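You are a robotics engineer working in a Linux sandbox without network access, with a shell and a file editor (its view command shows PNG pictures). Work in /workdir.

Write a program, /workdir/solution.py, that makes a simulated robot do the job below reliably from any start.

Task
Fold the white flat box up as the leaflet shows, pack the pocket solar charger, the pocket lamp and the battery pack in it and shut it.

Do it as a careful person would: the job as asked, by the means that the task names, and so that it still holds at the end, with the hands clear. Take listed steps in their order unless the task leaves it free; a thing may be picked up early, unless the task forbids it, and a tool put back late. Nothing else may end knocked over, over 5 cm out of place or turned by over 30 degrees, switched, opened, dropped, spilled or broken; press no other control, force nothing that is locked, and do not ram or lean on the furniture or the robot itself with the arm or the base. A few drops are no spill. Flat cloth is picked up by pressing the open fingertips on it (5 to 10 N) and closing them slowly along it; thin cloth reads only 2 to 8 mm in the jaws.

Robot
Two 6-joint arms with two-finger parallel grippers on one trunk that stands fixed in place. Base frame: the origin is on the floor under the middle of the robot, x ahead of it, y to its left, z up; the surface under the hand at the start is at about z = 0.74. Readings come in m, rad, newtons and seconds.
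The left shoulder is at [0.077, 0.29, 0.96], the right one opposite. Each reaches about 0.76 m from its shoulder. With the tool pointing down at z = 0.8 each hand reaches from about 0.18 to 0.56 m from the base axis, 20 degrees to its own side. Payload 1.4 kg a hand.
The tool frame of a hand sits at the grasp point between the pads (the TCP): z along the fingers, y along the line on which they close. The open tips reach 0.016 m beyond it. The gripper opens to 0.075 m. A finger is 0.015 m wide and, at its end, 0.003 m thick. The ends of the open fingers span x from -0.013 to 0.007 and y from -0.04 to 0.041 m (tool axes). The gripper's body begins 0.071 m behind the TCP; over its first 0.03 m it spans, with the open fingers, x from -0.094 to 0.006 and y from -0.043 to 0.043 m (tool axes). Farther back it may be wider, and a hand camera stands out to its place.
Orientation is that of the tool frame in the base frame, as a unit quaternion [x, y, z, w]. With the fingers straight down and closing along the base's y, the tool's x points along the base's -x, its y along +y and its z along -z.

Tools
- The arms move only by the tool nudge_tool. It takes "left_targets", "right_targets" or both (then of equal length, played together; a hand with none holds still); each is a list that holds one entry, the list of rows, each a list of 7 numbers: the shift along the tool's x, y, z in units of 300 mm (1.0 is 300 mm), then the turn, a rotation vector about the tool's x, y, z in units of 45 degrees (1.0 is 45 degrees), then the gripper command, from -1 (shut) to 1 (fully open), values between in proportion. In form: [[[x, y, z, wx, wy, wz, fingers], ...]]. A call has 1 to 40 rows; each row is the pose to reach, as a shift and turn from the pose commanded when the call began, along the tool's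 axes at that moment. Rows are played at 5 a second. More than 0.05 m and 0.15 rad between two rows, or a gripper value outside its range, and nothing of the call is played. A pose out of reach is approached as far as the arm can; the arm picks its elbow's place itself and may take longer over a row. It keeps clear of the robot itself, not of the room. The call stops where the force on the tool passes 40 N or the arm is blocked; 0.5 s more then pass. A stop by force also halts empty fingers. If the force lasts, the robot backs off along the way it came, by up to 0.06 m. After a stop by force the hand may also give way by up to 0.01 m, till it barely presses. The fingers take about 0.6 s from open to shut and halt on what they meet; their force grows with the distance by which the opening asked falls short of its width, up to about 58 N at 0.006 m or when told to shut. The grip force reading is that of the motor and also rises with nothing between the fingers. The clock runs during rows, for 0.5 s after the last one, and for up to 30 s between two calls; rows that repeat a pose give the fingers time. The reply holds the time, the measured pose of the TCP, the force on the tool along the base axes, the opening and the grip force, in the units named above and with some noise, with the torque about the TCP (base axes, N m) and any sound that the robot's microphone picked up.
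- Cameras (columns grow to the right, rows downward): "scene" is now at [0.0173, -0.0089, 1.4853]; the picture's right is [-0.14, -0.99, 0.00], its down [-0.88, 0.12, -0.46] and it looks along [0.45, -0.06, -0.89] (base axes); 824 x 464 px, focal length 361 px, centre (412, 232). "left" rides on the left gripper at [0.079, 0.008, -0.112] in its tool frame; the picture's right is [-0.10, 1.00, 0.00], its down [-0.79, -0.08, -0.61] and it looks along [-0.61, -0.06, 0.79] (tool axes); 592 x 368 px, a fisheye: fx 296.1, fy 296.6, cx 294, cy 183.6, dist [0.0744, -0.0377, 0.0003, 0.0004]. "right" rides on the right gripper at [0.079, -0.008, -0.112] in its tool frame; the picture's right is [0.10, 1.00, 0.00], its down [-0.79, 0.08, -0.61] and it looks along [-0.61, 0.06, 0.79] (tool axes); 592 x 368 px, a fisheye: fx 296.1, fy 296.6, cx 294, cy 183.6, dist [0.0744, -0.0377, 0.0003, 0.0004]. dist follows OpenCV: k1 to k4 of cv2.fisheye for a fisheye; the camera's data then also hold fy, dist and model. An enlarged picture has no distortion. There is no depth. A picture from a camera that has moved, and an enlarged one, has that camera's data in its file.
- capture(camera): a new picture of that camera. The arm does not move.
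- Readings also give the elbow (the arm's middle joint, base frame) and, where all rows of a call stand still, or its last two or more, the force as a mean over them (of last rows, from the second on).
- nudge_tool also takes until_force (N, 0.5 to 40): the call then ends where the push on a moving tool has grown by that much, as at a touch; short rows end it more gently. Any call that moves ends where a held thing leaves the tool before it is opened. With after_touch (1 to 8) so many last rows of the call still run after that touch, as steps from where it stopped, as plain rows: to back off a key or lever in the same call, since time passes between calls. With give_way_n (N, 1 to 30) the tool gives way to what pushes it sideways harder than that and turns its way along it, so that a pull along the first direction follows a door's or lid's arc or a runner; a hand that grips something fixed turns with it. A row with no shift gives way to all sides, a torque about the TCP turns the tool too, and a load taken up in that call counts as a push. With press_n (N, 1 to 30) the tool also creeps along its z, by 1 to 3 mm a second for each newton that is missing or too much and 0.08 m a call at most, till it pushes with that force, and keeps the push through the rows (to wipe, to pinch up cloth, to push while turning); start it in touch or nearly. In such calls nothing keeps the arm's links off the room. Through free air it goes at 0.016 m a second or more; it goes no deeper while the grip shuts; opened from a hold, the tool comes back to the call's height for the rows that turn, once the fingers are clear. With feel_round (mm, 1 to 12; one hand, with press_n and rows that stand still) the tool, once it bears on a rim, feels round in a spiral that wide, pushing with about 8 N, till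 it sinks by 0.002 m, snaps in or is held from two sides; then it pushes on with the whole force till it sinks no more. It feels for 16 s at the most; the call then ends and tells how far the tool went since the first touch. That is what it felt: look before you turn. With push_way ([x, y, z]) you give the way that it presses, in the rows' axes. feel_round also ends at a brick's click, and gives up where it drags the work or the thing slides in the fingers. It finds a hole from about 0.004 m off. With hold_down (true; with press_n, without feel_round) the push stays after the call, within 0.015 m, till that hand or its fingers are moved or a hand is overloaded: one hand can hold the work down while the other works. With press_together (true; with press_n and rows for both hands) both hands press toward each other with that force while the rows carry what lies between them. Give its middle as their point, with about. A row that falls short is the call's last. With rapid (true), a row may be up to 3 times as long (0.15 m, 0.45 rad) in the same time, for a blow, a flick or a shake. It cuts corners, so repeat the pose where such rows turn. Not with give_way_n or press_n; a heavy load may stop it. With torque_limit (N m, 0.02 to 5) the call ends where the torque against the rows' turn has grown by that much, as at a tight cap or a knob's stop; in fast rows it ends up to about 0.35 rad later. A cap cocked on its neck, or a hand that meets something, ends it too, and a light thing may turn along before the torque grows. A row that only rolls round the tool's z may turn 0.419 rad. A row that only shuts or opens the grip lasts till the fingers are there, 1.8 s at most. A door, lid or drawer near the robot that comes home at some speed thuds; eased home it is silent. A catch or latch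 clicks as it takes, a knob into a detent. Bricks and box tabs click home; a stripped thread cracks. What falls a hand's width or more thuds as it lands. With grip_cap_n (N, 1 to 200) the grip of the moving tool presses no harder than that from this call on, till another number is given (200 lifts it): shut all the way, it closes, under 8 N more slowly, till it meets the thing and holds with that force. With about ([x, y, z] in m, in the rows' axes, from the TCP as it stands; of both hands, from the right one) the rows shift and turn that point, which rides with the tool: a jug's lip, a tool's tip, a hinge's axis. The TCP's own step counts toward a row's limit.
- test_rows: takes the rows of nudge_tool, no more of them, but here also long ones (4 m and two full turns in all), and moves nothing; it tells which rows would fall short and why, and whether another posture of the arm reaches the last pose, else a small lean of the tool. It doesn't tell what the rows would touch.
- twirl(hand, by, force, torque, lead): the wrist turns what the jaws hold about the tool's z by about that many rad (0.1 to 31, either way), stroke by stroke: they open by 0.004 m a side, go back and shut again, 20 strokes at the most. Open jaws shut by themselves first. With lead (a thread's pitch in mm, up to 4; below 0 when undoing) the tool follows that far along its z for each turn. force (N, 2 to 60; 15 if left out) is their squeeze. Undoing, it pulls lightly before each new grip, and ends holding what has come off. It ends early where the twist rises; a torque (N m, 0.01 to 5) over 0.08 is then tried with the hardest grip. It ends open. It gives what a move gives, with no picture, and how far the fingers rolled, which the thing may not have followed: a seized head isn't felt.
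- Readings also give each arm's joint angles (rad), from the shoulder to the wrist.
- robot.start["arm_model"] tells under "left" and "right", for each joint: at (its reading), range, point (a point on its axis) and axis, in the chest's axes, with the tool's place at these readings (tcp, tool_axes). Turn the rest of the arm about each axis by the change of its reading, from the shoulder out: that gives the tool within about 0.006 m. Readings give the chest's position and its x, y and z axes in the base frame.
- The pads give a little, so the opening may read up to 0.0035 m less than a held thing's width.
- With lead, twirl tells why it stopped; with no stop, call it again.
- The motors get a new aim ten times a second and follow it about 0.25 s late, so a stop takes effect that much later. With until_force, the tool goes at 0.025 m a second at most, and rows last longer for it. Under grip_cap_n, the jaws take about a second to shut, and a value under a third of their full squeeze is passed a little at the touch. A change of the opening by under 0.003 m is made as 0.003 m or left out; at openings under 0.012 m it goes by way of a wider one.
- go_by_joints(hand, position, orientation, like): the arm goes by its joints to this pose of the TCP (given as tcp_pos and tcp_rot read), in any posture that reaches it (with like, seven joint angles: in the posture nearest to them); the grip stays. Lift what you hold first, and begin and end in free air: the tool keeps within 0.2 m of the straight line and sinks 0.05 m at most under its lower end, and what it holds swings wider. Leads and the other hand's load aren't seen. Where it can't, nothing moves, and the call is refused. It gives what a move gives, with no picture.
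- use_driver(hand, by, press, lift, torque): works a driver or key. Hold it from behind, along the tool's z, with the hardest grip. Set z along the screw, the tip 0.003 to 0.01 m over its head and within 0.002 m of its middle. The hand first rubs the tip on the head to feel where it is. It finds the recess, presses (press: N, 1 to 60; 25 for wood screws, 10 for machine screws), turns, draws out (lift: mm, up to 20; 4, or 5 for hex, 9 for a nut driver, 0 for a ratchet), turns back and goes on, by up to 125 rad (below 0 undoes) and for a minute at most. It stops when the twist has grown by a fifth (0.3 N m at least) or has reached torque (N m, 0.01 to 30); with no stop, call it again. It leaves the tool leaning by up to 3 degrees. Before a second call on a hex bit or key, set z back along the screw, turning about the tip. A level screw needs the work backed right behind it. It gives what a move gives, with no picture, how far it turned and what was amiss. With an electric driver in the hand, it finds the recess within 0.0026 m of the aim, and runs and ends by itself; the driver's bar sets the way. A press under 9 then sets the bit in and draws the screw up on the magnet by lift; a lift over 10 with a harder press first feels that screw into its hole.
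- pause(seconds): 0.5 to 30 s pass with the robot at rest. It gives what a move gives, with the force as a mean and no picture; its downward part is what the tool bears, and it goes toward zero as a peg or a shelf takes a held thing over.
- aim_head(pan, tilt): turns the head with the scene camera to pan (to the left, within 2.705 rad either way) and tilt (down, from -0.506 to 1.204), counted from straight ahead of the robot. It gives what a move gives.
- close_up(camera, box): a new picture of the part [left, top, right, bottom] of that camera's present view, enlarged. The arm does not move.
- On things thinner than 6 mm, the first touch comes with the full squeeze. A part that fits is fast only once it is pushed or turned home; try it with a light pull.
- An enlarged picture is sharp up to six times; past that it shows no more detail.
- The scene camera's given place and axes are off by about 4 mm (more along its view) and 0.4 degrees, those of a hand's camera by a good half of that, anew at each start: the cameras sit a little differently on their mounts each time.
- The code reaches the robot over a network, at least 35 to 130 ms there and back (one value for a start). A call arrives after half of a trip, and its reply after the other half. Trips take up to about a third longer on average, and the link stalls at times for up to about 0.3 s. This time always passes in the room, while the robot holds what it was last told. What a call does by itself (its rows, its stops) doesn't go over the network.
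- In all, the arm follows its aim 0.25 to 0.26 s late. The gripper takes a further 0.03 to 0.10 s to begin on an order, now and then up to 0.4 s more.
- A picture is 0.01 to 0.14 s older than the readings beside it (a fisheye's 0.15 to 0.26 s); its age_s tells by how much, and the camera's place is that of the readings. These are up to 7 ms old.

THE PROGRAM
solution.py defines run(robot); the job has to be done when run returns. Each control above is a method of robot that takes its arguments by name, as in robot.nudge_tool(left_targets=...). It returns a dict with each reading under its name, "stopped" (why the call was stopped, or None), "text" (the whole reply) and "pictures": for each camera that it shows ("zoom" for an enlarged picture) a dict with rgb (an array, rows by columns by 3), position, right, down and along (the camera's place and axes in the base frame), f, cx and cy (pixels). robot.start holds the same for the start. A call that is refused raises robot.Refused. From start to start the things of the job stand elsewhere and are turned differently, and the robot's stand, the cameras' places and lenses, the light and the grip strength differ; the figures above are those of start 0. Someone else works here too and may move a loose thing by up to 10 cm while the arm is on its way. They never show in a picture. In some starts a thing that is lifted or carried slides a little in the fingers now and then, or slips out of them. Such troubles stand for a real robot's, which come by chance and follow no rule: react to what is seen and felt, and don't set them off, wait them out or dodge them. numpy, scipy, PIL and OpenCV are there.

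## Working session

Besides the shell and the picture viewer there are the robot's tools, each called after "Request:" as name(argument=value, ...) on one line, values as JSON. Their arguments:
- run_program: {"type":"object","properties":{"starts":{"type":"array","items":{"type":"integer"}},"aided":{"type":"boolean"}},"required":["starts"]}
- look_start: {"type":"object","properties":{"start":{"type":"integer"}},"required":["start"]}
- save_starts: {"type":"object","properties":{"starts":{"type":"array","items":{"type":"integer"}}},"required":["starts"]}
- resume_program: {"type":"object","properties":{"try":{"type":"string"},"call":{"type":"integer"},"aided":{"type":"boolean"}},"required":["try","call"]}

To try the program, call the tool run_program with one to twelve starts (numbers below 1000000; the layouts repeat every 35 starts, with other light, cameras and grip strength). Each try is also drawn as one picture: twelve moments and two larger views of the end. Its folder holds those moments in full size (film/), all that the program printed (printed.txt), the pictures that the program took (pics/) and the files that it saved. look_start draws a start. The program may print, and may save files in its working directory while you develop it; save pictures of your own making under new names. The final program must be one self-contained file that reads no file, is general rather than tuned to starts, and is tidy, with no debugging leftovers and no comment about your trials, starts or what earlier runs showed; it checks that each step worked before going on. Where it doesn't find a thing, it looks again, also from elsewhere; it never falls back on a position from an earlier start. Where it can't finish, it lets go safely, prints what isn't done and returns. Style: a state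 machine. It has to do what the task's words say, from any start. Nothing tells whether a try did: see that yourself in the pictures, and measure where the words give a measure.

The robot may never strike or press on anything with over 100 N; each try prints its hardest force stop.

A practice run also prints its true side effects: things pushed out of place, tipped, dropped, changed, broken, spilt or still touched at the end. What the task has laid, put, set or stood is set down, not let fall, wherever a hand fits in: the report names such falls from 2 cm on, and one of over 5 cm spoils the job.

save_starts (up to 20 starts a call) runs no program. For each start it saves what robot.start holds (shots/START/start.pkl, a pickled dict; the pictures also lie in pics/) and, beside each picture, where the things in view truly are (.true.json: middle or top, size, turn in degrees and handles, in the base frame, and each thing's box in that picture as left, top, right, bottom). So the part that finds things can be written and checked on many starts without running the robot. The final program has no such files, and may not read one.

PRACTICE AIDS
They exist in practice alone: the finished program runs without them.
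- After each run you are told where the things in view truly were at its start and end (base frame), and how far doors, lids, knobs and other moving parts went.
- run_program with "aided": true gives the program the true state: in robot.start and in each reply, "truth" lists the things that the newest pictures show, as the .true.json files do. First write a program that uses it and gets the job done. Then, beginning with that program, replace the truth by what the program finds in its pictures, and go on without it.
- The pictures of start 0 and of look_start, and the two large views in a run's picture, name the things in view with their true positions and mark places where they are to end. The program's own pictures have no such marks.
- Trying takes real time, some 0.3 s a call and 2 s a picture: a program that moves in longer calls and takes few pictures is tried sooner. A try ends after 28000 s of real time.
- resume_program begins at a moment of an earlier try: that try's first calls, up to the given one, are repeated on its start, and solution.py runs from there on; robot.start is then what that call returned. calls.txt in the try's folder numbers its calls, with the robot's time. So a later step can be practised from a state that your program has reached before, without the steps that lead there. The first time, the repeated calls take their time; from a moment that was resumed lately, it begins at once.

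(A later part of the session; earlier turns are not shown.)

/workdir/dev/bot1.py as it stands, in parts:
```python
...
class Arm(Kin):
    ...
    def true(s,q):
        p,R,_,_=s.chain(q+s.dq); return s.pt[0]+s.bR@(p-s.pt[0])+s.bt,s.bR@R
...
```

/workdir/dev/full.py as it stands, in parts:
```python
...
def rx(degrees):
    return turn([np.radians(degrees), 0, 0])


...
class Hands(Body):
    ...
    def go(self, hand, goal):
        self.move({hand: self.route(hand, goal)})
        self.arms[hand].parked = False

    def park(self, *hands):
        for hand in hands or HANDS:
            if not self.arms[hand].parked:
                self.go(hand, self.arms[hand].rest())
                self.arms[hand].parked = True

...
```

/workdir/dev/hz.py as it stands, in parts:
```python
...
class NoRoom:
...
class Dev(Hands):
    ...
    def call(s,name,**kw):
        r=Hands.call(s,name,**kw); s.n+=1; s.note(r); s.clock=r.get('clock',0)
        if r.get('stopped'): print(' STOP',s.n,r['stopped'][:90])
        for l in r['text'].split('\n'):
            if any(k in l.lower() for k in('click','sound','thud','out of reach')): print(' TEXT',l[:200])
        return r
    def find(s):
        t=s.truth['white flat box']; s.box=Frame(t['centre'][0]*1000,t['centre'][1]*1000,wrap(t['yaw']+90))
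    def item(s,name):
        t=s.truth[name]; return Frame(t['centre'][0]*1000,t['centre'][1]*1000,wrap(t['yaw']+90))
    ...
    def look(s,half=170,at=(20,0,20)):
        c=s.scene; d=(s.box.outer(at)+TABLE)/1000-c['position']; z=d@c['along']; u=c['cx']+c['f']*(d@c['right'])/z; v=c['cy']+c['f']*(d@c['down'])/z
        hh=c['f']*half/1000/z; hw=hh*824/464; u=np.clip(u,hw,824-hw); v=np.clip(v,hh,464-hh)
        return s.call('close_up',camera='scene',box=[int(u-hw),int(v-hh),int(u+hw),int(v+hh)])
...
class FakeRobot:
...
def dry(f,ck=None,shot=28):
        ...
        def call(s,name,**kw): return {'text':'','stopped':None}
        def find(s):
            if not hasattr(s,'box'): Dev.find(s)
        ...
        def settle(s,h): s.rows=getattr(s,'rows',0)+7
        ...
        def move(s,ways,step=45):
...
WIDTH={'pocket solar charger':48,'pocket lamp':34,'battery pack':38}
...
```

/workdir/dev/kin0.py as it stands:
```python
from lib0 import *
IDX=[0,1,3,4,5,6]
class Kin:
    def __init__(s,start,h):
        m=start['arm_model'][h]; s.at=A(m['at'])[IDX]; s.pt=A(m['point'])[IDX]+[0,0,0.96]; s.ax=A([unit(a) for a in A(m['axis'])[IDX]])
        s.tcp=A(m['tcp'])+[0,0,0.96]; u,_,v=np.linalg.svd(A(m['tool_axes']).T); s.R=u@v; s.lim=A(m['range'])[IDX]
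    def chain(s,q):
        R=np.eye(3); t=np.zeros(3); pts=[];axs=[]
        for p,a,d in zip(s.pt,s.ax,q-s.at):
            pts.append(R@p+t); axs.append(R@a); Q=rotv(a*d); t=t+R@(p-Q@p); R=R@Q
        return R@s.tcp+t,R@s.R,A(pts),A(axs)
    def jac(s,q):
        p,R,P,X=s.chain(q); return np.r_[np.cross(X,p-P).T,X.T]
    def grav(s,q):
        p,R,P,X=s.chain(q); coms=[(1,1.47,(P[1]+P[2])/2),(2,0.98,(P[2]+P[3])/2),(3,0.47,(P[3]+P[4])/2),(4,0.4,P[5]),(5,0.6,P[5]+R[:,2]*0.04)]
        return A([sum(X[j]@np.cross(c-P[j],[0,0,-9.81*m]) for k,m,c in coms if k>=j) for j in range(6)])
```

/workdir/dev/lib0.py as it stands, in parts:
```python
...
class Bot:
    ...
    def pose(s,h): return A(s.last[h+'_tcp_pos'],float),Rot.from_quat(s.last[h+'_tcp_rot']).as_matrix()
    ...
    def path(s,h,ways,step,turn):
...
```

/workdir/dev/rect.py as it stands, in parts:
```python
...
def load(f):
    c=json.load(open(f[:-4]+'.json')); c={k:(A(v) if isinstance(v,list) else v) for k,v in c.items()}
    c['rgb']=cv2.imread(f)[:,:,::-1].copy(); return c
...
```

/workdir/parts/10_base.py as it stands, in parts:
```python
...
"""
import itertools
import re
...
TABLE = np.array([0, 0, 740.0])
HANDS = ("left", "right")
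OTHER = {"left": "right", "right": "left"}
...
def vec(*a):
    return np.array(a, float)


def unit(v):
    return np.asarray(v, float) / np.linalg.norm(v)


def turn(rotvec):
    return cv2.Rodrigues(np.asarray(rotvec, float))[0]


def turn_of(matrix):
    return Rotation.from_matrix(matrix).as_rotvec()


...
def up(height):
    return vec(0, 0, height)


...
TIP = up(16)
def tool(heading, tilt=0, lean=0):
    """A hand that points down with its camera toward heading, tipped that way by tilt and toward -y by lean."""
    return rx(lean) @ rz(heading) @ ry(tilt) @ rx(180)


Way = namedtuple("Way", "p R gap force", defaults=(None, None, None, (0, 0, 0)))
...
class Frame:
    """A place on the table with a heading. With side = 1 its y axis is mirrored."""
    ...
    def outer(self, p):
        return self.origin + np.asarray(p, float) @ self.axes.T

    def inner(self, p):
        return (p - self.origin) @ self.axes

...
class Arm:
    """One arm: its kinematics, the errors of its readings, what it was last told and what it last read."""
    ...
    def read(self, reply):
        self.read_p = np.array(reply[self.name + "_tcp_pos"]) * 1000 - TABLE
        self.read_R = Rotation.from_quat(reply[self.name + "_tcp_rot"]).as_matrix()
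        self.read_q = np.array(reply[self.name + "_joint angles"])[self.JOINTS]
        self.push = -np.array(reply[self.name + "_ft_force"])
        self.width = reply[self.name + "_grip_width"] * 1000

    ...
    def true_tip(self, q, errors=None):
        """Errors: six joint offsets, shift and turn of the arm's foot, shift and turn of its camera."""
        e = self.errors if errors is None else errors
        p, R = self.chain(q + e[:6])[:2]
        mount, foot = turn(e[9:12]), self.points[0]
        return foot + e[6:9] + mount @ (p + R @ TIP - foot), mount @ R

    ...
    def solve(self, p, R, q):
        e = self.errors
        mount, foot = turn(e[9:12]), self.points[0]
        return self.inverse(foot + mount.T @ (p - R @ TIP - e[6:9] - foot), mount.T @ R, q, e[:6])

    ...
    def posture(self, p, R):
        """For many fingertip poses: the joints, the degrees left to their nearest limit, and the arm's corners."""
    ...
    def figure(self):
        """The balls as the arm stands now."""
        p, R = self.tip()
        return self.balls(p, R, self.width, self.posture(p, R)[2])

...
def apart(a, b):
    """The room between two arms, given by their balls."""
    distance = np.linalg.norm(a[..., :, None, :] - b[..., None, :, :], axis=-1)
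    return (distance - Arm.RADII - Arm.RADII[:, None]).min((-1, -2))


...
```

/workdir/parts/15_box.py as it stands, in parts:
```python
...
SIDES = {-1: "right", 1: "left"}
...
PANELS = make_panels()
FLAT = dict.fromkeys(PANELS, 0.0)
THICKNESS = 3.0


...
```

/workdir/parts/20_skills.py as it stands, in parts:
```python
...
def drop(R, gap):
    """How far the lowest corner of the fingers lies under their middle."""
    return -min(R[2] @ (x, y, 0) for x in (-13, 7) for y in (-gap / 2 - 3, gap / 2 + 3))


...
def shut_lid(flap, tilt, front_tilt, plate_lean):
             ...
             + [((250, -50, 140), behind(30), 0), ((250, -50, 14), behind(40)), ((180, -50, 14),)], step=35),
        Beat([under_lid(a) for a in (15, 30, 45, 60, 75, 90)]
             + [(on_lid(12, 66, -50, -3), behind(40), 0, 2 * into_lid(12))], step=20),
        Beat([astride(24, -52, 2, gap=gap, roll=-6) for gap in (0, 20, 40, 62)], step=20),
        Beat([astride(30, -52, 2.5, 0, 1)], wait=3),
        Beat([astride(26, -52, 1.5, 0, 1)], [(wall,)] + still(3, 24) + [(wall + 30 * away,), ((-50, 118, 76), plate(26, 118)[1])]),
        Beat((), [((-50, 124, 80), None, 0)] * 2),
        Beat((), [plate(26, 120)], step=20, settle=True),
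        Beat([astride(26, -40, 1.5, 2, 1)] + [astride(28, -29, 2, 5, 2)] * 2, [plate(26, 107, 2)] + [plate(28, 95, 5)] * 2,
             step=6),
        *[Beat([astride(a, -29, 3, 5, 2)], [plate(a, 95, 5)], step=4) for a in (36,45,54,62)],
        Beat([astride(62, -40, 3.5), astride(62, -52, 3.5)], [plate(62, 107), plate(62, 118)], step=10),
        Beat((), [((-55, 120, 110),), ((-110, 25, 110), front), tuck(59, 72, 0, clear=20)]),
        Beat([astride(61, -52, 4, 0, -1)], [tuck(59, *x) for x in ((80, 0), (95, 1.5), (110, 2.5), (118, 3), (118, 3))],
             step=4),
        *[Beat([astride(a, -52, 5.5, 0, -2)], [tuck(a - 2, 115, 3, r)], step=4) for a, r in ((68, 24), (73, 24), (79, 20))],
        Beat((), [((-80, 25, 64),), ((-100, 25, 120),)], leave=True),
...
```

```bash
cd /workdir; sed -i 's/\[astride(28, -29, 2, 5, 2)\] \* 2, \[plate(26, 107, 2)\] + \[plate(28, 95, 5)\] \* 2/[astride(28, -30, 2, 4.2, 2)] * 2, [plate(26, 107, 2)] + [plate(28, 96, 4.2)] * 2/' parts/20_skills.py; cat dev/cal3.py dev/model0.py dev/rect.py; python3 - <<'E'
import json
for s in range(35):
    T={t['name']:t for c in ('scene','left','right') for t in json.load(open('/workdir/shots/%d/pics/000_%s.true.json'%(s,c)))['things']}
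    f=lambda n:'(%4.0f %4.0f %3.0f %4.0f)'%(*[1000*x for x in T[n]['centre']],T[n]['yaw']+90) if n in T else '-'
    print(s,f('white flat box'),f('box leaflet'), T.get('box leaflet',{}).get('size') if s<2 else '')
E
```

```text
import sys; sys.path.insert(0,'/workdir/dev')
from kin0 import *
from scipy.optimize import least_squares
for run in ('005_start28','005_start63'):
    start,res=pickle.load(open(f'runs/{run}/res.pkl','rb'))
    for h in ('left','right'):
        K=Kin(start,h); D=[(A(r[h+'_joint angles'])[IDX],A(r[h+'_tcp_pos']),Rot.from_quat(r[h+'_tcp_rot']).as_matrix(),pt,Rt) for hh,r,pt,Rt,n in res if hh==h and n>130]
        G=A([K.grav(d[0]) for d in D]); Q=A([d[0] for d in D]); Qm=Q.mean(0)
        for mode in ['scale','base','base+scale','sign']:
            def f(x):
                o=[]
                for (q,p,R,pt,Rt),g in zip(D,G):
                    dq=x[:6]+(x[12:18]*(q-Qm) if 'scale' in mode else 0)+(x[12:18]*np.tanh(g/0.05) if 'sign' in mode else 0)
                    a,Aa,_,_=K.chain(q); b,B,_,_=K.chain(q+dq)
                    if 'base' in mode:
                        Rb=rotv(x[21:24]); b=K.pt[0]+Rb@(b-K.pt[0])+x[18:21]; B=Rb@B
                    Rm=B@Aa.T@R; pm=p+b-a
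                    o.append(np.r_[(pm+Rm@x[6:9]-pt)*1000,np.degrees(logr(Rm@rotv(x[9:12])@Rt.T))*5])
                return np.r_[np.ravel(o),x[:6]/0.1,x[6:9]/0.005,x[9:12]/0.005,x[12:18]/0.05,x[18:21]/0.02,x[21:]/0.05]
            s=least_squares(f,np.zeros(24),loss='soft_l1'); r=s.fun[:-24].reshape(-1,6)
            print(run[-2:],h[0],mode,'dq',np.degrees(s.x[:6]).round(1),'m',(s.x[6:9]*1000).round(1),'k',np.degrees(s.x[12:18]).round(1),'b',(s.x[18:21]*1000).round(1),np.degrees(s.x[21:]).round(1),'res',(np.median(abs(r),0)*1.48).round(1))
from lib0 import *
from rect import load,project
TH=0.003
def mirror(h): return h+[(u,-v) for u,v in h[::-1]]
def flipv(p): return [(u,-v) for u,v in p[::-1]]
SIDE=[(-53.5,96.5),(-53.5,141.5),(53.5,141.5),(53.5,96.5)]
FEAR=[(-53.2,100.2),(-110.8,100.2),(-110.8,129.5),(-91.5,139.5),(-53.2,139.5)]
BEAR=[(53.2,139.5),(85.5,139.5),(105,129.5),(105,100.2),(53.2,100.2)]
WING=[(108,92),(109.5,99),(113.8,106),(122.5,114.2),(133.2,121.1),(148.2,128.7),(183,128.7),(197.5,92)]
# name: parent, pivot, axis, outline
PANELS={
 'floor':(None,(0,0),(0,0),mirror([(-56.5,96.5),(56.5,96.5)])),
 'left side':('floor',(0,96.5),(1,0),SIDE),
 'right side':('floor',(0,-96.5),(-1,0),flipv(SIDE)),
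 'left front ear':('left side',(-53.2,120),(0,1),FEAR),
 'right front ear':('right side',(-53.2,-120),(0,1),flipv(FEAR)),
 'left back ear':('left side',(53.2,120),(0,-1),BEAR),
 'right back ear':('right side',(53.2,-120),(0,-1),flipv(BEAR)),
 'front wall':('floor',(-56.5,0),(0,1),mirror([(-101.5,97.8),(-61.5,97.8),(-56.5,96.5)])),
 'wall top':('front wall',(-101.5,0),(0,1),mirror([(-108.4,93.2),(-101.5,93.2)])),
 'inner wall':('wall top',(-108.4,0),(0,1),mirror([(-150.3,35.5),(-153.3,37.8),(-153.3,68.6),(-150.3,71),(-150.3,90.5),(-108.4,93.2)])),
 'back wall':('floor',(56.5,0),(0,-1),mirror([(56.5,96.1),(101.5,96.1)])),
 'lid':('back wall',(101.5,0),(0,-1),mirror([(101.5,92),(204.6,92)])),
 'left lid wing':('lid',(153,92),(1,0),WING),
 'right lid wing':('lid',(153,-92),(-1,0),flipv(WING)),
 'lid flap':('lid',(204.6,0),(0,-1),mirror([(204.6,87),(241.5,75.2)])),
}
SLOTS=[[(-51.5,34.8),(-46.8,34.8),(-46.8,71.4),(-51.5,71.4)]]; SLOTS.append(flipv(SLOTS[0]))
def flatmask(S,us,vs):
    m=np.zeros((len(us),len(vs)),np.uint8)
    f=lambda p:np.round(A([[(v/1000-vs[0])/S,(u/1000-us[0])/S] for u,v in p])*16).astype(np.int32)
    for n,p in PANELS.items(): cv2.fillPoly(m,[f(p[3])],1,shift=4)
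    for p in SLOTS: cv2.fillPoly(m,[f(p)],0,shift=4)
    return m
def outline(ds=4):
    S=0.0002; us=np.arange(-0.17,0.26,S); vs=np.arange(-0.16,0.16,S); m=flatmask(S,us,vs)
    P=[];N=[]
    for poly in [p[3] for p in PANELS.values()]+SLOTS:
        poly=A(poly,float)
        for a,b in zip(poly,np.roll(poly,-1,0)):
            L=np.linalg.norm(b-a); n=int(L/ds)
            if L<5.5: continue
            t=(b-a)/L; nn=A([t[1],-t[0]])
            for k in range(n):
                p=a+(b-a)*(k+0.5)/n
                g=lambda q:m[int(round((q[0]/1000-us[0])/S)),int(round((q[1]/1000-vs[0])/S))]
                for sg in (1,-1):
                    if g(p-sg*nn*1) and not any(g(p+sg*nn*d) for d in (0.8,2,3,4.2)): P.append(p); N.append(sg*nn)
    P=A(P)/1000; return np.c_[P,np.full(len(P),TH)],np.c_[A(N),np.zeros(len(N))]
OP,ON=outline()
def moved(c,x):
    d=dict(c); R=rotv(x[3:]); d['position']=c['position']+x[:3]
    for k in ('right','down','along'): d[k]=R@c[k]
    return d
def camR(c): return np.c_[c['right'],c['down'],c['along']]
def bil(g,uv): 
    uv=(uv-0.5).astype(np.float32); return cv2.remap(g,uv[...,0],uv[...,1],cv2.INTER_LINEAR,borderMode=cv2.BORDER_REPLICATE)
def edges(g,uv,nrm,rng,thr,mask=None):
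    ts=np.arange(-rng-2,rng+2.01,0.5); pr=bil(g,uv[:,None]+nrm[:,None]*ts[None,:,None])
    d=pr[:,:-4]-pr[:,4:]; d=d*(pr[:,:-4]>thr*0.9); tt=ts[2:-2]
    k=np.argmax(d*(1-0.3*(tt/rng)**2),1); k=np.clip(k,1,len(tt)-2); i=np.arange(len(k))
    a,b,c=d[i,k-1],d[i,k],d[i,k+1]; off=tt[k]+0.5*np.clip(0.5*(a-c)/np.minimum(a-2*b+c,-1e-3),-1,1)
    H,W=g.shape; q=uv+nrm*off[:,None]
    ok=(b>thr*0.15)&(q[:,0]>3)&(q[:,0]<W-3)&(q[:,1]>3)&(q[:,1]<H-3)
    if mask is not None: ok&=bil(mask,q)<0.5
    return off,ok
def fitcam(c,C,Rb,x0=None,rngs=(30,22,15,10,6,4,2.5,2),mask=None,prior=(0.03,0.15)):
    g=cv2.GaussianBlur(c['rgb'].min(2).astype(np.float32),(0,0),0.6); thr=0.6*np.percentile(g,97)
    x=np.zeros(6) if x0 is None else x0.copy()
    N=ON@Rb.T; T=np.cross(N,[0,0,1]); P0=C+OP@Rb.T
    for rng in rngs:
        cc=moved(c,x); P=P0.copy(); P[:,2]-=TH*0.6*(((cc['position']-P0)*N).sum(1)>0)
        uv=project(cc,P); t=project(cc,P+T*1e-3)-uv; n=np.c_[t[:,1],-t[:,0]]; n/=np.linalg.norm(n,axis=1)[:,None]
        n*=np.sign(((project(cc,P+N*1e-3)-uv)*n).sum(1))[:,None]
        off,ok=edges(g,uv,n,rng,thr,mask)
        J=np.stack([((project(moved(c,x+e*1e-5),P)-uv)*n).sum(1)/1e-5 for e in np.eye(6)],1)
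        dx=np.zeros(6); W=np.diag([prior[0]**-2]*3+[prior[1]**-2]*3)
        for it in range(8):
            r=off-J@dx; s=max(rng*0.25*(1 if it>2 else 3),0.4); w=ok/(1+(r/s)**2)**2
            H=J.T@(J*w[:,None])+W; dx=np.linalg.solve(H,J.T@(w*off)-W@x)
        x+=dx
    inl=ok&(abs(r)<1)
    return x,inl.sum(),np.sqrt(np.mean(r[inl]**2)),np.linalg.inv(H)
def draw(c,C,Rb):
    im=c['rgb'].copy()
    for u,v in project(c,C+OP@Rb.T): cv2.circle(im,(int((u-.5)*8),int((v-.5)*8)),6,(255,0,0),-1,shift=3)
    return im
import json,cv2,numpy as np,sys
sys.path.insert(0,'/workdir/dev')
from lib0 import *
def load(f):
    c=json.load(open(f[:-4]+'.json')); c={k:(A(v) if isinstance(v,list) else v) for k,v in c.items()}
    c['rgb']=cv2.imread(f)[:,:,::-1].copy(); return c
def project(c,P):
    d=A(P)-c['position']; x=d@c['right']; y=d@c['down']; z=d@c['along']
    if c.get('model')=='fisheye':
        r=np.hypot(x,y); t=np.arctan2(r,z); k=c['dist']; t2=t*t
        s=t*(1+t2*(k[0]+t2*(k[1]+t2*(k[2]+t2*k[3]))))/np.maximum(r,1e-9)
        return np.stack([c['cx']+c['f']*x*s,c['cy']+c['fy']*y*s],-1)
    return np.stack([c['cx']+c['f']*x/z,c['cy']+c['f']*y/z],-1)
if __name__=='__main__':
    S=0.00025; yaw=-2.3; C=A([0.402,-0.12,0.743])
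    us=np.arange(0.27,-0.18,-S); vs=np.arange(0.16,-0.16,-S)
    U,V=np.meshgrid(us,vs,indexing='ij'); P=C+np.stack([U,V,0*U],-1)@rz(yaw).T
    acc=np.zeros(U.shape+(3,)); w=np.zeros(U.shape)
    for n in range(2,8):
        c=load(f'runs/004_start0/pics/00{n}_zoom.png'); uv=(project(c,P)-0.5).astype(np.float32)
        im=cv2.remap(c['rgb'],uv[...,0],uv[...,1],cv2.INTER_LINEAR)
        m=(uv[...,0]>1)&(uv[...,0]<822)&(uv[...,1]>1)&(uv[...,1]<462)
        acc+=im*m[...,None]; w+=m
    im=(acc/np.maximum(w,1)[...,None]).astype(np.uint8)
    cv2.imwrite('pics/rect.png',im[:,:,::-1])
    g=im.min(2); m=(g>125).astype(np.uint8)
    cs,hh=cv2.findContours(m,cv2.RETR_CCOMP,cv2.CHAIN_APPROX_NONE)
    for c in cs:
        if cv2.contourArea(c)>1200:
            p=cv2.approxPolyDP(c,2.5,True)[:,0]
            print(cv2.contourArea(c),[(round(float(us[b])*1000,1),round(float(vs[a])*1000,1)) for a,b in p])
    prof=im[:,540:740].mean((1,2)); prof=cv2.GaussianBlur(prof[:,None],(1,0),sigmaX=1,sigmaY=4)[:,0]
    print([(round(us[i]*1000,1),int(prof[i])) for i in range(20,len(us)-20) if prof[i]==prof[i-14:i+15].min() and 120<prof[i]<np.median(prof[max(0,i-60):i+60])-4])
    for a,b in [(1000,1150),(400,500)]:
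        prof=im[a:b].mean((0,2)); prof=cv2.GaussianBlur(prof[:,None],(1,0),sigmaX=1,sigmaY=4)[:,0]
        print([(round(vs[i]*1000,1),int(prof[i])) for i in range(20,len(vs)-20) if prof[i]==prof[i-14:i+15].min() and 120<prof[i]<np.median(prof[max(0,i-60):i+60])-4])
0 ( 402 -120 741   -2) - None
1 ( 478  -26 741   -6) - None
2 ( 415 -119 741   70) - 
3 ( 417 -206 741   12) - 
4 ( 452 -299 741  239) - 
5 ( 460  -94 741    4) - 
6 ( 385  -59 741  260) - 
7 ( 478  -49 741  -83) - 
8 ( 376  -32 741  -67) - 
9 ( 536 -249 741  228) - 
10 ( 401 -139 741  212) - 
11 ( 450 -140 741  -17) - 
12 ( 457   -5 741  261) - 
13 ( 486   -4 741  189) - 
14 ( 433  -74 741  259) - 
15 ( 345 -110 741    8) - 
16 ( 440  -86 741  241) - 
17 ( 476 -129 741   10) - 
18 ( 495 -134 741   -8) - 
19 ( 328 -109 741   10) - 
20 ( 363 -137 741   12) - 
21 ( 497 -145 741  -20) - 
22 ( 235 -312 741  -45) - 
23 ( 397  -78 741   -8) - 
24 ( 406 -220 741   29) - 
25 ( 461  -25 741   13) - 
26 ( 380  -92 741   19) - 
27 ( 454  -91 741   -5) - 
28 ( 378  -88 741    0) - 
29 ( 327 -193 741   30) - 
30 ( 478   -7 741   -9) - 
31 ( 516  -81 741  252) - 
32 ( 397 -235 741  261) - 
33 ( 532 -215 741  172) - 
34 ( 374  -75 741   30) - 
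```

View /workdir/pics/s1.png

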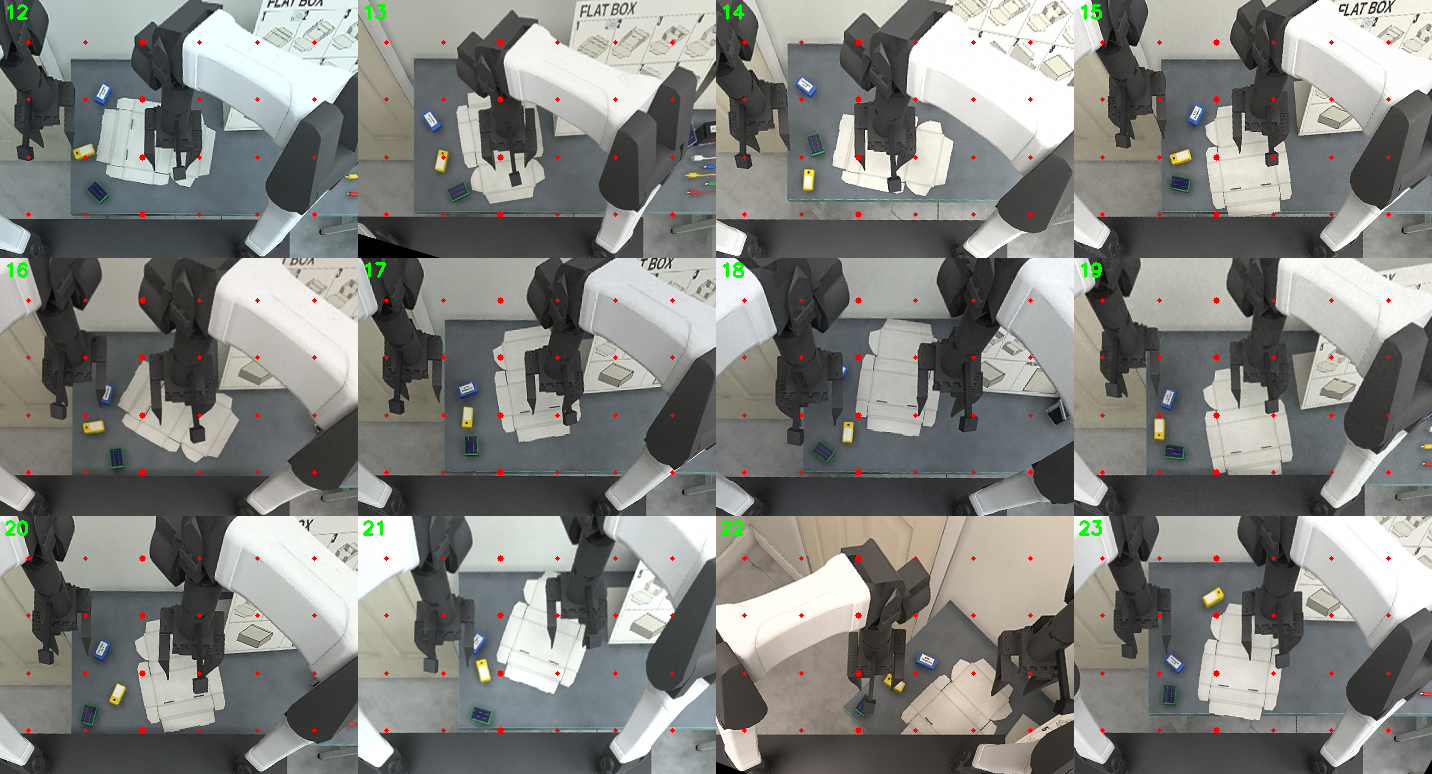

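```bash
cd /workdir; cat dev/build.py; cat shots/3/pics/000_left.json; echo; cat runs/110_start63/pics/*zoom.json | head -c 700; ls runs/110_start63/pics; python3 - <<'E'
import pickle,numpy as np
for s in range(0,35,3):
    st=pickle.load(open('/workdir/shots/%d/start.pkl'%s,'rb')); print(s,st['left_tcp_pos'],st['right_tcp_pos'],st['head pan, tilt'],round(st['pictures']['scene']['f']),np.round(st['pictures']['scene']['position'],3),st['chest position'])
print(st.keys()); print(st['pictures']['left'].keys())
E
```

```text
import glob,sys
def build(out='/workdir/dev/full.py'):
    open(out,'w').write(''.join(open(f).read() for f in sorted(glob.glob('/workdir/parts/*.py'))))
if __name__=='__main__': build(*sys.argv[1:])
{"position": [0.2834, 0.4762, 1.0623], "right": [0.0941, 0.9955, 0.0148], "down": [0.7844, -0.0833, 0.6147], "along": [0.6131, -0.0462, -0.7887], "f": 296.1, "cx": 294.0, "cy": 183.6, "fy": 296.6, "dist": [0.0744, -0.0377, 0.0003, 0.0004], "model": "fisheye", "age_s": 0.201}
{"position": [0.0052, -0.0235, 1.479], "right": [-0.4169, -0.909, 0.0], "down": [-0.8472, 0.3885, -0.3624], "along": [0.3294, -0.1511, -0.932], "f": 1093.7, "cx": 618.9, "cy": 340.3, "age_s": 0.039}{"position": [0.0052, -0.0235, 1.479], "right": [-0.4169, -0.909, 0.0], "down": [-0.8472, 0.3886, -0.3624], "along": [0.3294, -0.1511, -0.932], "f": 1093.7, "cx": 618.9, "cy": 340.3, "age_s": 0.037}386_zoom.json
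386_zoom.png
424_zoom.json
424_zoom.png
0 [0.3098, 0.1244, 0.988] [0.3444, -0.192, 0.9506] [-0.138, 1.096] 361 [ 0.017 -0.009  1.485] [-0.0, 0.0001, 0.9599]
3 [0.3628, 0.4709, 0.9503] [0.3209, -0.2298, 0.951] [-0.11, 0.89] 312 [ 0.03  -0.008  1.5  ] [-0.0002, 0.0001, 0.96]
6 [0.3384, 0.2028, 0.9519] [0.2574, -0.0874, 1.0081] [-0.216, 1.08] 284 [ 0.017 -0.014  1.486] [-0.0, -0.0002, 0.9598]
9 [0.364, 0.4695, 0.9516] [0.3628, -0.2346, 0.9514] [0.002, 0.997] 284 [0.025 0.    1.492] [0.0, 0.0001, 0.9599]
12 [0.3321, 0.2146, 0.9512] [0.2688, -0.0487, 0.9527] [0.002, 1.049] 295 [0.021 0.    1.488] [0.0, -0.0001, 0.96]
15 [0.3518, 0.1784, 0.9509] [0.3176, -0.1005, 0.9505] [-0.112, 1.068] 383 [ 0.019 -0.007  1.487] [-0.0001, -0.0, 0.96]
18 [0.2546, 0.0966, 1.0171] [0.2839, -0.176, 1.0007] [-0.065, 1.058] 310 [ 0.02  -0.004  1.488] [-0.0001, -0.0001, 0.96]
21 [0.3142, 0.1151, 0.9509] [0.3603, -0.1616, 0.9503] [-0.178, 1.196] 310 [ 0.01  -0.01   1.479] [-0.0001, 0.0002, 0.96]
24 [0.3674, 0.4628, 0.9518] [0.2777, -0.1851, 1.0078] [-0.323, 1.086] 339 [ 0.015 -0.02   1.486] [0.0001, 0.0002, 0.96]
27 [0.3422, 0.1994, 0.9519] [0.3153, -0.1096, 0.9881] [0.187, 1.023] 280 [0.022 0.013 1.49 ] [-0.0001, -0.0003, 0.9602]
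30 [0.2986, 0.2596, 1.0115] [0.325, -0.0766, 0.9503] [0.403, 1.058] 342 [0.015 0.026 1.488] [0.0001, 0.0001, 0.9599]
33 [0.3573, 0.4856, 0.9508] [0.3804, -0.1952, 0.9511] [0.03, 0.944] 353 [0.028 0.002 1.496] [-0.0001, 0.0, 0.9599]
dict_keys(['stopped', 'text', 'clock', 'left_tcp_pos', 'left_tcp_rot', 'left_ft_force', 'left_wrist_torque', 'left_grip_width', 'left_gripper_force', 'left_joint angles', 'left_elbow', 'right_tcp_pos', 'right_tcp_rot', 'right_ft_force', 'right_wrist_torque', 'right_grip_width', 'right_gripper_force', 'right_joint angles', 'right_elbow', 'chest position', 'chest axes', 'head pan, tilt', 'pictures', 'arm_model'])
dict_keys(['position', 'right', 'down', 'along', 'f', 'cx', 'cy', 'fy', 'dist', 'model', 'age_s', 'rgb'])
```

```bash
cd /workdir; cat > parts/28_view.py <<'E'


# ---------------------------------------------------------------------------------------------------- the cameras

class View:
    """A picture and its camera."""

    def __init__(self, picture):
        self.rgb = picture["rgb"]
        self.place = np.array(picture["position"]) * 1000 - TABLE
        u, _, v = np.linalg.svd(np.c_[picture["right"], picture["down"], picture["along"]])
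        self.axes = u @ v
        self.focal = vec(picture["f"], picture.get("fy", picture["f"]))
        self.centre = vec(picture["cx"], picture["cy"]) - 0.5
        self.fisheye = picture["dist"] if picture.get("model") == "fisheye" else None
        self.size = vec(*self.rgb.shape[1::-1])

    def at(self, place, axes):
        view = copy.copy(self)
        view.place, view.axes = place, axes
        return view

    def moved(self, by):
        return self.at(self.place + by[:3], turn(by[3:]) @ self.axes)

    def pixels(self, points):
        d = (points - self.place) @ self.axes
        if self.fisheye is None:
            return self.centre + self.focal * d[..., :2] / np.maximum(d[..., 2:], 1)
        r = np.linalg.norm(d[..., :2], axis=-1, keepdims=True)
        angle = np.minimum(np.arctan2(r, d[..., 2:]), 1.45)
        bent = angle * np.polyval([*self.fisheye[::-1], 1], angle ** 2)
        return self.centre + self.focal * d[..., :2] * bent / (r + 1e-9)

    def shows(self, pixels, border=4):
        return ((pixels > border) & (pixels < self.size - border)).all(-1)


def sample(image, pixels):
    rows = np.float32(pixels).reshape(len(pixels), -1, 2)
    values = cv2.remap(image, rows, None, cv2.INTER_LINEAR, borderMode=cv2.BORDER_REPLICATE)
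    return values.reshape(pixels.shape[:-1] + image.shape[2:])


def paint(image, pixels, value):
    cv2.fillPoly(image, [np.int32(np.round(np.clip(pixels, -9999, 9999) * 16))], value, shift=4)
    return image


def blank_rim():
    """Points along the edge of the flat blank and its slots, with their outward normals."""
    shapes = [panel.outline for panel in PANELS.values()] + SLOTS
    card = np.zeros((1700, 2200), np.uint8)
    for shape in shapes:
        paint(card, (np.array(shape) + 170) * 5, int(shape not in SLOTS))
    rim = []
    for shape in map(np.array, shapes):
        for a, b in zip(shape, np.roll(shape, -1, 0)):
            n, across = int(np.linalg.norm(b - a) / 4), unit(b - a)[::-1] * (1, -1)
            for p, normal in itertools.product(np.linspace(a, b, 2 * n + 1)[1::2] * np.ones((1, 1)), (across, -across)):
                inside, *outside = sample(card, (p + 170 + np.outer((-1, 0.8, 2, 3, 4.2), normal)) * 5)
                if inside and not any(outside):
                    rim.append((*p, THICKNESS, *normal, 0))
    return np.hsplit(np.array(rim), 2)


RIM, RIM_NORMALS = blank_rim()


def edge_offsets(grey, pixels, normals, reach):
    """How far along each normal the card's edge lies, and whether there is one."""
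    steps, white = np.arange(-reach - 2, reach + 2.1, 0.5), np.percentile(grey, 97)
    profile = sample(grey, pixels[:, None] + normals[:, None] * steps[:, None])
    fall = (profile[:, :-4] - profile[:, 4:]) * (profile[:, :-4] > 0.54 * white)
    best = np.clip(np.argmax(fall * (1 - 0.3 * (steps[2:-2] / reach) ** 2), 1), 1, fall.shape[1] - 2)
    a, b, c = (fall[np.arange(len(best)), best + k] for k in (-1, 0, 1))
    return steps[best + 2] + 0.5 * np.clip(0.5 * (a - c) / np.minimum(a - 2 * b + c, -1e-3), -1, 1), b > 0.09 * white


def align(view, box, hidden, doubt, reaches, by=np.zeros(6)):
    """Move a camera until the blank's rim lies on its picture. Gives the move, its weight and the share that fits."""
    grey = cv2.GaussianBlur(np.float32(view.rgb.min(2)), (0, 0), 0.6)
    rim, outward = box.outer(RIM), RIM_NORMALS @ box.axes.T
    rim = rim - np.outer(((view.place - rim) * outward).sum(1) > 0, up(0.6 * THICKNESS))
    prior, steps = np.diag(np.repeat(doubt, 3) ** -2.0), np.repeat((0.1, 1e-4), 3)
    for reach in reaches:
        now = view.moved(by)
        pixels = now.pixels(rim)
        normals = (now.pixels(rim + np.cross(up(1), outward)) - pixels)[:, ::-1] * (-1, 1)
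        normals /= np.linalg.norm(normals, axis=1, keepdims=True) + 1e-9
        offsets, found = edge_offsets(grey, pixels, normals, reach)
        seen = view.shows(pixels) & (sample(hidden, pixels) == 0)
        J = np.array([((view.moved(by + d).pixels(rim) - pixels) * normals).sum(1) for d in np.diag(steps)]).T / steps
        change = np.zeros(6)
        for slack in (3, 3, 3, 1, 1, 1, 1, 1):
            miss = offsets - J @ change
            weights = (seen & found) / (1 + (miss / max(0.25 * slack * reach, 0.4)) ** 2) ** 2
            weight = J.T @ (J * weights[:, None])
            change = np.linalg.solve(weight + prior, J.T @ (weights * offsets) - prior @ by)
        by = by + change
    return by, weight + prior, (seen & found & (abs(miss) < 1)).sum() / max(seen.sum(), 0.3 * len(rim))


class Calibration:
    """Learns the errors of one arm's readings from its camera's pictures of the flat blank."""

    DOUBT = np.r_[np.radians((1, 1.5, 1.5, 3, 3, 3)), 12, 12, 8, np.radians((1, 1, 1)), 2, 2, 2.5, np.radians((.3, .3, .3))]
    SCATTER = np.r_[0.7, 0.7, 0.7, np.radians((0.2, 0.2, 0.2))]
    OWN_FINGERS = vec((9, -7, 2), (9, 7, 2), (9, 48, -85), (9, -48, -85), (-15, -7, 2), (-15, 7, 2), (-60, 30, -45), (-60, -30, -45))

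    def __init__(self, arm, picture):
        view = View(picture)
        self.arm, self.sightings = arm, []
        self.lens = view.at(arm.read_R.T @ (view.place - arm.read_p) - TIP, arm.read_R.T @ view.axes)
        corners = self.lens.pixels(self.OWN_FINGERS)
        corners = np.r_[corners, corners * (1, 0) + (0, view.size[1])]
        self.hidden = paint(np.zeros(view.rgb.shape[:2], np.uint8), cv2.convexHull(np.float32(corners)), 1)

    def camera(self, q, errors):
        p, R = self.arm.true_tip(q, errors)
        return p + R @ (self.lens.place + errors[12:15]), R @ turn(errors[15:]) @ self.lens.axes

    def miss(self, q, errors, place, axes):
        p, R = self.camera(q, errors)
        return np.r_[p - place, turn_of(R @ axes.T)]

    def poses(self, box, room, other, count=9):
        """Poses that show much of the blank and together tell the most about the errors, nearest first."""
        draw, arm = np.random.default_rng(0).uniform, self.arm
        p = box.origin + draw((-250, -330, 80), (200, 330, 170), (12000, 3))
        R = Rotation.from_euler("XZYX", draw((-45, 0, -15, 180), (45, 360, 45, 180), (len(p), 4)), True).as_matrix()
        q, joints, corners = arm.posture(p, R)
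        balls = arm.balls(p, R, 0, corners)
        good = np.flatnonzero((joints > 6) & (room.clearance(balls) > 35) & (balls[..., 2].min(1) > 60))
        good = good[apart(balls[good], other) > 50]
        rim = (box.outer(RIM[::8]) - p[good, None]) @ R[good]
        pixels = self.lens.pixels(rim)
        seen = self.lens.shows(pixels, 15) & (sample(self.hidden, pixels) == 0)
        good = good[np.argsort(-(seen * np.minimum(1, 330 / np.linalg.norm(rim - self.lens.place, axis=-1)) ** 2).sum(1))[:120]]
        slopes = {i: np.array([self.miss(q[i], e, *self.camera(q[i], np.zeros(18))) for e in np.diag(self.DOUBT / 100)])
                  * 100 / self.SCATTER for i in good}
        known, chosen = np.eye(18), []
        while slopes and len(chosen) < count:
            chosen.append(max(slopes, key=lambda i: np.linalg.slogdet(known + slopes[i] @ slopes[i].T)[1]))
            slope = slopes.pop(chosen[-1])
            known += slope @ slope.T
        here = arm.q
        while chosen:
            i = min(chosen, key=lambda i: abs(q[i] - here).max())
            here = q[i]
            chosen.remove(i)
            yield Way(p[i], R[i], 0)

    def add(self, picture, box):
        q = self.arm.joints()
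        view = View(picture).at(*self.camera(q, self.arm.errors))
        turns = itertools.product((0, -0.07, 0.07), (0, -0.07, 0.07)) if len(self.sightings) < 3 else [(0, 0)]
        fits = [align(view, box, self.hidden, (30, 0.15), (30, 22, 15, 10, 6, 4, 2.5, 2),
                      np.r_[0, 0, 0, view.axes[:, :2] @ start]) for start in turns]
        by, weight, share = max(fits, key=lambda fit: fit[2])
        if share > 0.6:
            view, spread = view.moved(by), np.linalg.inv(weight) + np.diag(self.SCATTER ** 2)
            self.sightings.append((q, view.place, view.axes, np.linalg.inv(np.linalg.cholesky(spread))))
            self.arm.errors = optimize.least_squares(self.misses, self.arm.errors / self.DOUBT, loss="soft_l1").x * self.DOUBT
        return share

    def misses(self, scaled):
        return np.concatenate([scaled] + [whiten @ self.miss(q, scaled * self.DOUBT, place, axes)
                                          for q, place, axes, whiten in self.sightings])
E
sed -i 's/^import itertools/import copy\nimport itertools/' parts/10_base.py
python3 - <<'E'
s=open('/workdir/parts/15_box.py').read()
s=s.replace('THICKNESS = 3.0\n','SLOTS = [[(u, side * v) for u, v in ((-51.5, 34.8), (-46.8, 34.8), (-46.8, 71.4), (-51.5, 71.4))] for side in SIDES]\nTHICKNESS = 3.0\n')
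open('/workdir/parts/15_box.py','w').write(s)
E
cat > dev/coll.py <<'E'
from hz import *
class Crude(NoRoom):
    def __init__(s,box): s.F=Frame(*box.pose[:2],-45 if box.pose[0]<260 else 0)
    def clearance(s,balls,push=0):
        b=s.F.inner(balls); r=Arm.RADII
        d=np.linalg.norm(np.maximum(np.stack([130-b[...,0],b[...,1]+120,b[...,2]-270],-1),0),axis=-1)-r
        return np.minimum(np.minimum(NoRoom.clearance(s,balls,push),d.min(-1)),(230-b[...,0]-r).min(-1))
def survey_pose(a):
    return Way(a.points[0]*(1,1,0)+vec(60,230*a.side,270),tool(180+75*a.side),60)
def f(b):
    import time
    D={'start':b.robot.start if hasattr(b,'robot') else None,'truth':dict(b.truth),'cal':[],'touch':[]}; real='Dry' not in type(b).__name__
    b.room=NoRoom(); b.park('left'); b.go('right',survey_pose(b.arms['right']))
    b.call('aim_head',pan=-0.3,tilt=1.1); r=b.call('capture',camera='scene'); b.room=Crude(b.box)
    if real:
        D['survey']=r; b.scene=r['pictures']['scene']
        D['blank']=b.look(235,(45,0,0)); b.find()
        c=np.mean([b.item(n).origin for n in WIDTH],0); D['items']=b.look(230,b.box.inner(c))
    for h in HANDS:
        a=b.arms[h]; 
        if real:
            r=b.call('capture',camera=h) if 0 else None
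        keep=(a.read_p,a.read_R); a.read(D['start']); C=Calibration(a,D['start']['pictures'][h]); a.read_p,a.read_R=keep
        t0=time.time(); P=list(C.poses(b.box,b.room,b.arms[OTHER[h]].figure())); print(h,len(P),'%.1fs'%(time.time()-t0),end=' ')
        for w in P:
            b.go(h,w); b.move({h:[Way(),Way()]}); r=b.call('capture',camera=h)
            if real:
                D['cal'].append((h,r)); print('%.2f'%C.add(r['pictures'][h],b.box),end=' '); a.aim=a.aim._replace(**dict(zip('pR',a.true_tip(a.q))))
        e=a.errors; print('\n  ',np.degrees(e[:6]),e[6:9],np.degrees(e[9:12]),e[12:15],np.degrees(e[15:]),'rms %.2f'%np.sqrt(np.mean(C.misses(e/C.DOUBT)[18:]**2)) if real else '')
        pts=b.box.outer([(u,v,3) for u in (-120,-25,25,130,180) for v in (-70,0,70)]); done=0
        for R in (tool(180,15,0),tool(180+50*a.side,35,0),tool(180-40*a.side,20,25*a.side),tool(180,35,-30*a.side)):
            m=a.posture(pts,np.broadcast_to(R,(len(pts),3,3))); cl=b.room.clearance(a.balls(pts,np.broadcast_to(R,(len(pts),3,3)),0,m[2])); k=np.argmax(np.minimum(m[1],cl/2))
            if min(m[1][k],cl[k]/2)<5 or done>=3: continue
            p=pts[k]+up(drop(R,0)); b.go(h,Way(p+up(40),R,0)); b.move({h:[Way(p+up(12))]}); b.settle([h]); b.move({h:[Way(p+up(1)),Way(p,None,None,up(-5)),Way(force=up(-5))]},4); done+=1
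            if real:
                tip,S=a.tip(); print('   z %.1f F %.0f'%(tip[2]-drop(S,0)-3,a.push[2]),end=''); D['touch'].append((h,tip,S,b.look(60,b.box.inner(p)),a.errors.copy()))
            b.move({h:[Way(p+up(60))]})
        print(); b.park(h)
    if real:
        D['after']=b.look(235,(45,0,0)); D['truth1']=dict(b.truth); D['rest']=b.call('capture',camera='scene'); pickle.dump(D,open('coll.pkl','wb'))
        b.call('aim_head',pan=2.5,tilt=0); print('t',b.clock)
def run(robot):
    b=Dev(robot,cal=False)
    try: f(b)
    except Trouble as e: print('TROUBLE',e)
if __name__=='__main__':
    for s in map(int,sys.argv[1:]):
        def g(b):
            b.robot=type('R',(),{'start':pickle.load(open('/workdir/shots/%d/start.pkl'%s,'rb'))}); f(b)
        print('==',s); dry(g,None,s)
E
python3 dev/build.py; cat > solution.py <<'E'
import sys; sys.path.insert(0,'/workdir/dev')
from coll import run
E
cd dev; time python3 coll.py 4 22 9 13
```

```text
== 4
  ! call 2 right margin 0 x 127 [ 118.3 -532.7  275.8] [-77.1   3.5  88.   87.7  88.6  -1.5]Traceback (most recent call last):
  File "/workdir/dev/coll.py", line 50, in <module>
    print('==',s); dry(g,None,s)
                   ~~~^^^^^^^^^^
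  File "/workdir/dev/hz.py", line 90, in dry
    try: f(b)
         ~^^^
  File "/workdir/dev/coll.py", line 49, in g
    b.robot=type('R',(),{'start':pickle.load(open('/workdir/shots/%d/start.pkl'%s,'rb'))}); f(b)
                                                                                            ~^^^
  File "/workdir/dev/coll.py", line 24, in f
    t0=time.time(); P=list(C.poses(b.box,b.room,b.arms[OTHER[h]].figure())); print(h,len(P),'%.1fs'%(time.time()-t0),end=' ')
                      ~~~~^^^^^^^^^^^^^^^^^^^^^^^^^^^^^^^^^^^^^^^^^^^^^^^^^
  File "/workdir/dev/full.py", line 915, in poses
    R = Rotation.from_euler("XZYX", draw((-45, 0, -15, 180), (45, 360, 45, 180), (len(p), 4)), True).as_matrix()
        ~~~~~~~~~~~~~~~~~~~^^^^^^^^^^^^^^^^^^^^^^^^^^^^^^^^^^^^^^^^^^^^^^^^^^^^^^^^^^^^^^^^^^^^^^^^^
  File "scipy/spatial/transform/_rotation.pyx", line 1413, in scipy.spatial.transform._rotation.Rotation.from_euler
ValueError: Expected axis specification to be a non-empty string of upto 3 characters, got XZYX

real	0m1.997s
user	0m0.974s
sys	0m0.290s
```

```bash
cd /workdir; python3 - <<'E'
s=open('/workdir/parts/28_view.py').read()
s=s.replace('R = Rotation.from_euler("XZYX", draw((-45, 0, -15, 180), (45, 360, 45, 180), (len(p), 4)), True).as_matrix()','R = Rotation.from_euler("XZY", draw((-45, 0, -15), (45, 360, 45), p.shape), True).as_matrix() @ rx(180)')
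s=s.replace("np.linspace(a, b, 2 * n + 1)[1::2] * np.ones((1, 1))","np.linspace(a, b, 2 * n + 1)[1::2]")
open('/workdir/parts/28_view.py','w').write(s)
E
sed -i 's/vec(60,230\*a.side,270),tool(180+75\*a.side)/vec(90,220*a.side,270),tool(180+68*a.side)/' dev/coll.py; python3 dev/build.py; cd dev; time python3 coll.py 4 22 9 13; python3 -c "
from maps import *
print(np.degrees(ARMS['right'].limits),len(RIM))"
```

```text
== 4
  ! call 2 right margin 0 x 132 [ 148.6 -522.5  275.6] [-69.6   3.3  88.3  87.7  88.6  -1. ]
left 9 0.7s 
   [ 0.2  0.3  0.5  3.7 -0.4 -2. ] [19.7  2.2 -4.2] [ 0.8 -0.8  0. ] [0. 0. 0.] [0. 0. 0.] 

right 9 0.9s   ! call 26 right margin 0 x 84 [ 148.6 -522.5  275.6] [-69.6   3.3  88.3  87.7  88.6  -1. ]
  ! call 42 right margin 3 x 36 [ 381.1 -430.8  112.3] [-40.5  46.1  78.4  84.9  41.8 -84.4]

   [ 0.2 -0.1  0.5  0.   0.9 -0.1] [ 3.6  1.4 -3.3] [-0.1 -0.4  0. ] [0. 0. 0.] [0. 0. 0.] 
  ! call 44 right margin 3 x 79 [ 381.9 -431.5  115.4] [-40.5  45.5  78.3  84.9  41.8 -84.4]

dry end 56 seconds 133.0
== 22
  ! call 2 right margin 0 x 119 [ 149.  -523.   273.4] [-69.6   3.8  88.3  87.6  88.6  -0.6]
left 9 0.8s 
   [ 0.2  0.3  0.5  3.7 -0.4 -2. ] [19.7  2.2 -4.2] [ 0.8 -0.8  0. ] [0. 0. 0.] [0. 0. 0.] 

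right 9 1.0s   ! call 22 right margin 0 x -14 [ 149.  -523.   273.4] [-69.6   3.8  88.3  87.6  88.6  -0.6]

   [ 0.2 -0.1  0.5  0.   0.9 -0.1] [ 3.6  1.4 -3.3] [-0.1 -0.4  0. ] [0. 0. 0.] [0. 0. 0.] 

  ! call 52 right margin 19 x -14 [ 249.8 -466.7  194.9] [-42.6   5.1 104.8  69.5  88.2  -1.6]
dry end 52 seconds 128.2
== 9
  ! call 2 right margin 0 x 132 [ 148.1 -521.2  274.3] [-69.6   3.3  88.5  87.7  88.6  -1. ]
left 9 0.8s 
   [ 0.2  0.3  0.5  3.7 -0.4 -2. ] [19.7  2.2 -4.2] [ 0.8 -0.8  0. ] [0. 0. 0.] [0. 0. 0.] 

right 9 0.9s   ! call 26 right margin 0 x 59 [ 148.1 -521.2  274.3] [-69.6   3.3  88.5  87.7  88.6  -1. ]

   [ 0.2 -0.1  0.5  0.   0.9 -0.1] [ 3.6  1.4 -3.3] [-0.1 -0.4  0. ] [0. 0. 0.] [0. 0. 0.] 

dry end 56 seconds 138.8
== 13
  ! call 2 right margin 0 x 118 [ 148.1 -521.3  274.3] [-69.6   3.3  88.6  87.7  88.6  -1. ]
left 9 1.0s 
   [ 0.2  0.3  0.5  3.7 -0.4 -2. ] [19.7  2.2 -4.2] [ 0.8 -0.8  0. ] [0. 0. 0.] [0. 0. 0.] 

right 9 1.1s   ! call 34 right margin 0 x 47 [ 148.1 -521.3  274.3] [-69.6   3.3  88.6  87.7  88.6  -1. ]

   [ 0.2 -0.1  0.5  0.   0.9 -0.1] [ 3.6  1.4 -3.3] [-0.1 -0.4  0. ] [0. 0. 0.] [0. 0. 0.] 

dry end 64 seconds 143.4
[[-148.  173.]
 [ -88.  118.]
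 [   2.  175.]
 [ -88.   88.]
 [   2.  178.]
 [-118.  118.]] 372
real	0m11.075s
user	0m10.125s
sys	0m0.509s
```

```bash
cd /workdir; sed -i 's/vec(90,220\*a.side,270),tool(180+68\*a.side)/vec(50,270*a.side,270),tool(180+80*a.side,25)/' dev/coll.py; sed -i 's/130-b\[...,0\],b\[...,1\]+120/150-b[...,0],b[...,1]+150/' dev/coll.py; cd dev; python3 coll.py 22 3 7 10 33 2 16 19 31 21| grep -E "!|==|TROUBLE|end"
```

```text
== 22
right 9 0.8s   ! call 22 right margin 13 x -13 [ 108.1 -574.6  277.2] [-81.4 -12.9 104.2  62.5  88.4  -0.5]
  ! call 52 right margin 19 x -12 [ 249.8 -466.7  194.9] [-42.6   5.1 104.8  69.5  88.2  -1.6]
dry end 52 seconds 129.2
== 3
left 9 1.0s   ! call 13 arms 17
dry end 56 seconds 132.6
== 7
left 9 0.9s   ! call 15 left margin 4 x 47 [240.9  90.3 151. ] [ 43.4 -22.2 142.4  23.9  69.4 -31.9]
  ! call 16 left margin 4 x 48 [240.9  90.3 151. ] [ 43.4 -22.2 142.4  23.9  69.4 -31.9]
  ! call 17 left margin 4 x 48 [240.9  90.3 151. ] [ 43.4 -22.2 142.4  23.9  69.4 -31.9]
right 9 1.0s   ! call 42 right margin 2 x 35 [ 453.6 -127.5  110.7] [20.3 58.5 43.8 86.1 90.9 41.7]
  ! call 44 right margin 2 x 63 [ 453.8 -127.5  111.3] [20.3 58.4 43.8 86.1 90.9 41.7]
dry end 64 seconds 146.8
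== 10
  ! call 2 right margin 3 x 140 [ 297.2 -152.6  258.3] [27.4  9.5 85.3 84.6 88.8 27.7]
dry end 64 seconds 151.4
== 33
dry end 60 seconds 142.8
== 2
dry end 64 seconds 156.2
== 16
dry end 64 seconds 158.2
== 19
dry end 64 seconds 151.0
== 31
dry end 64 seconds 153.0
== 21
dry end 64 seconds 149.2
```

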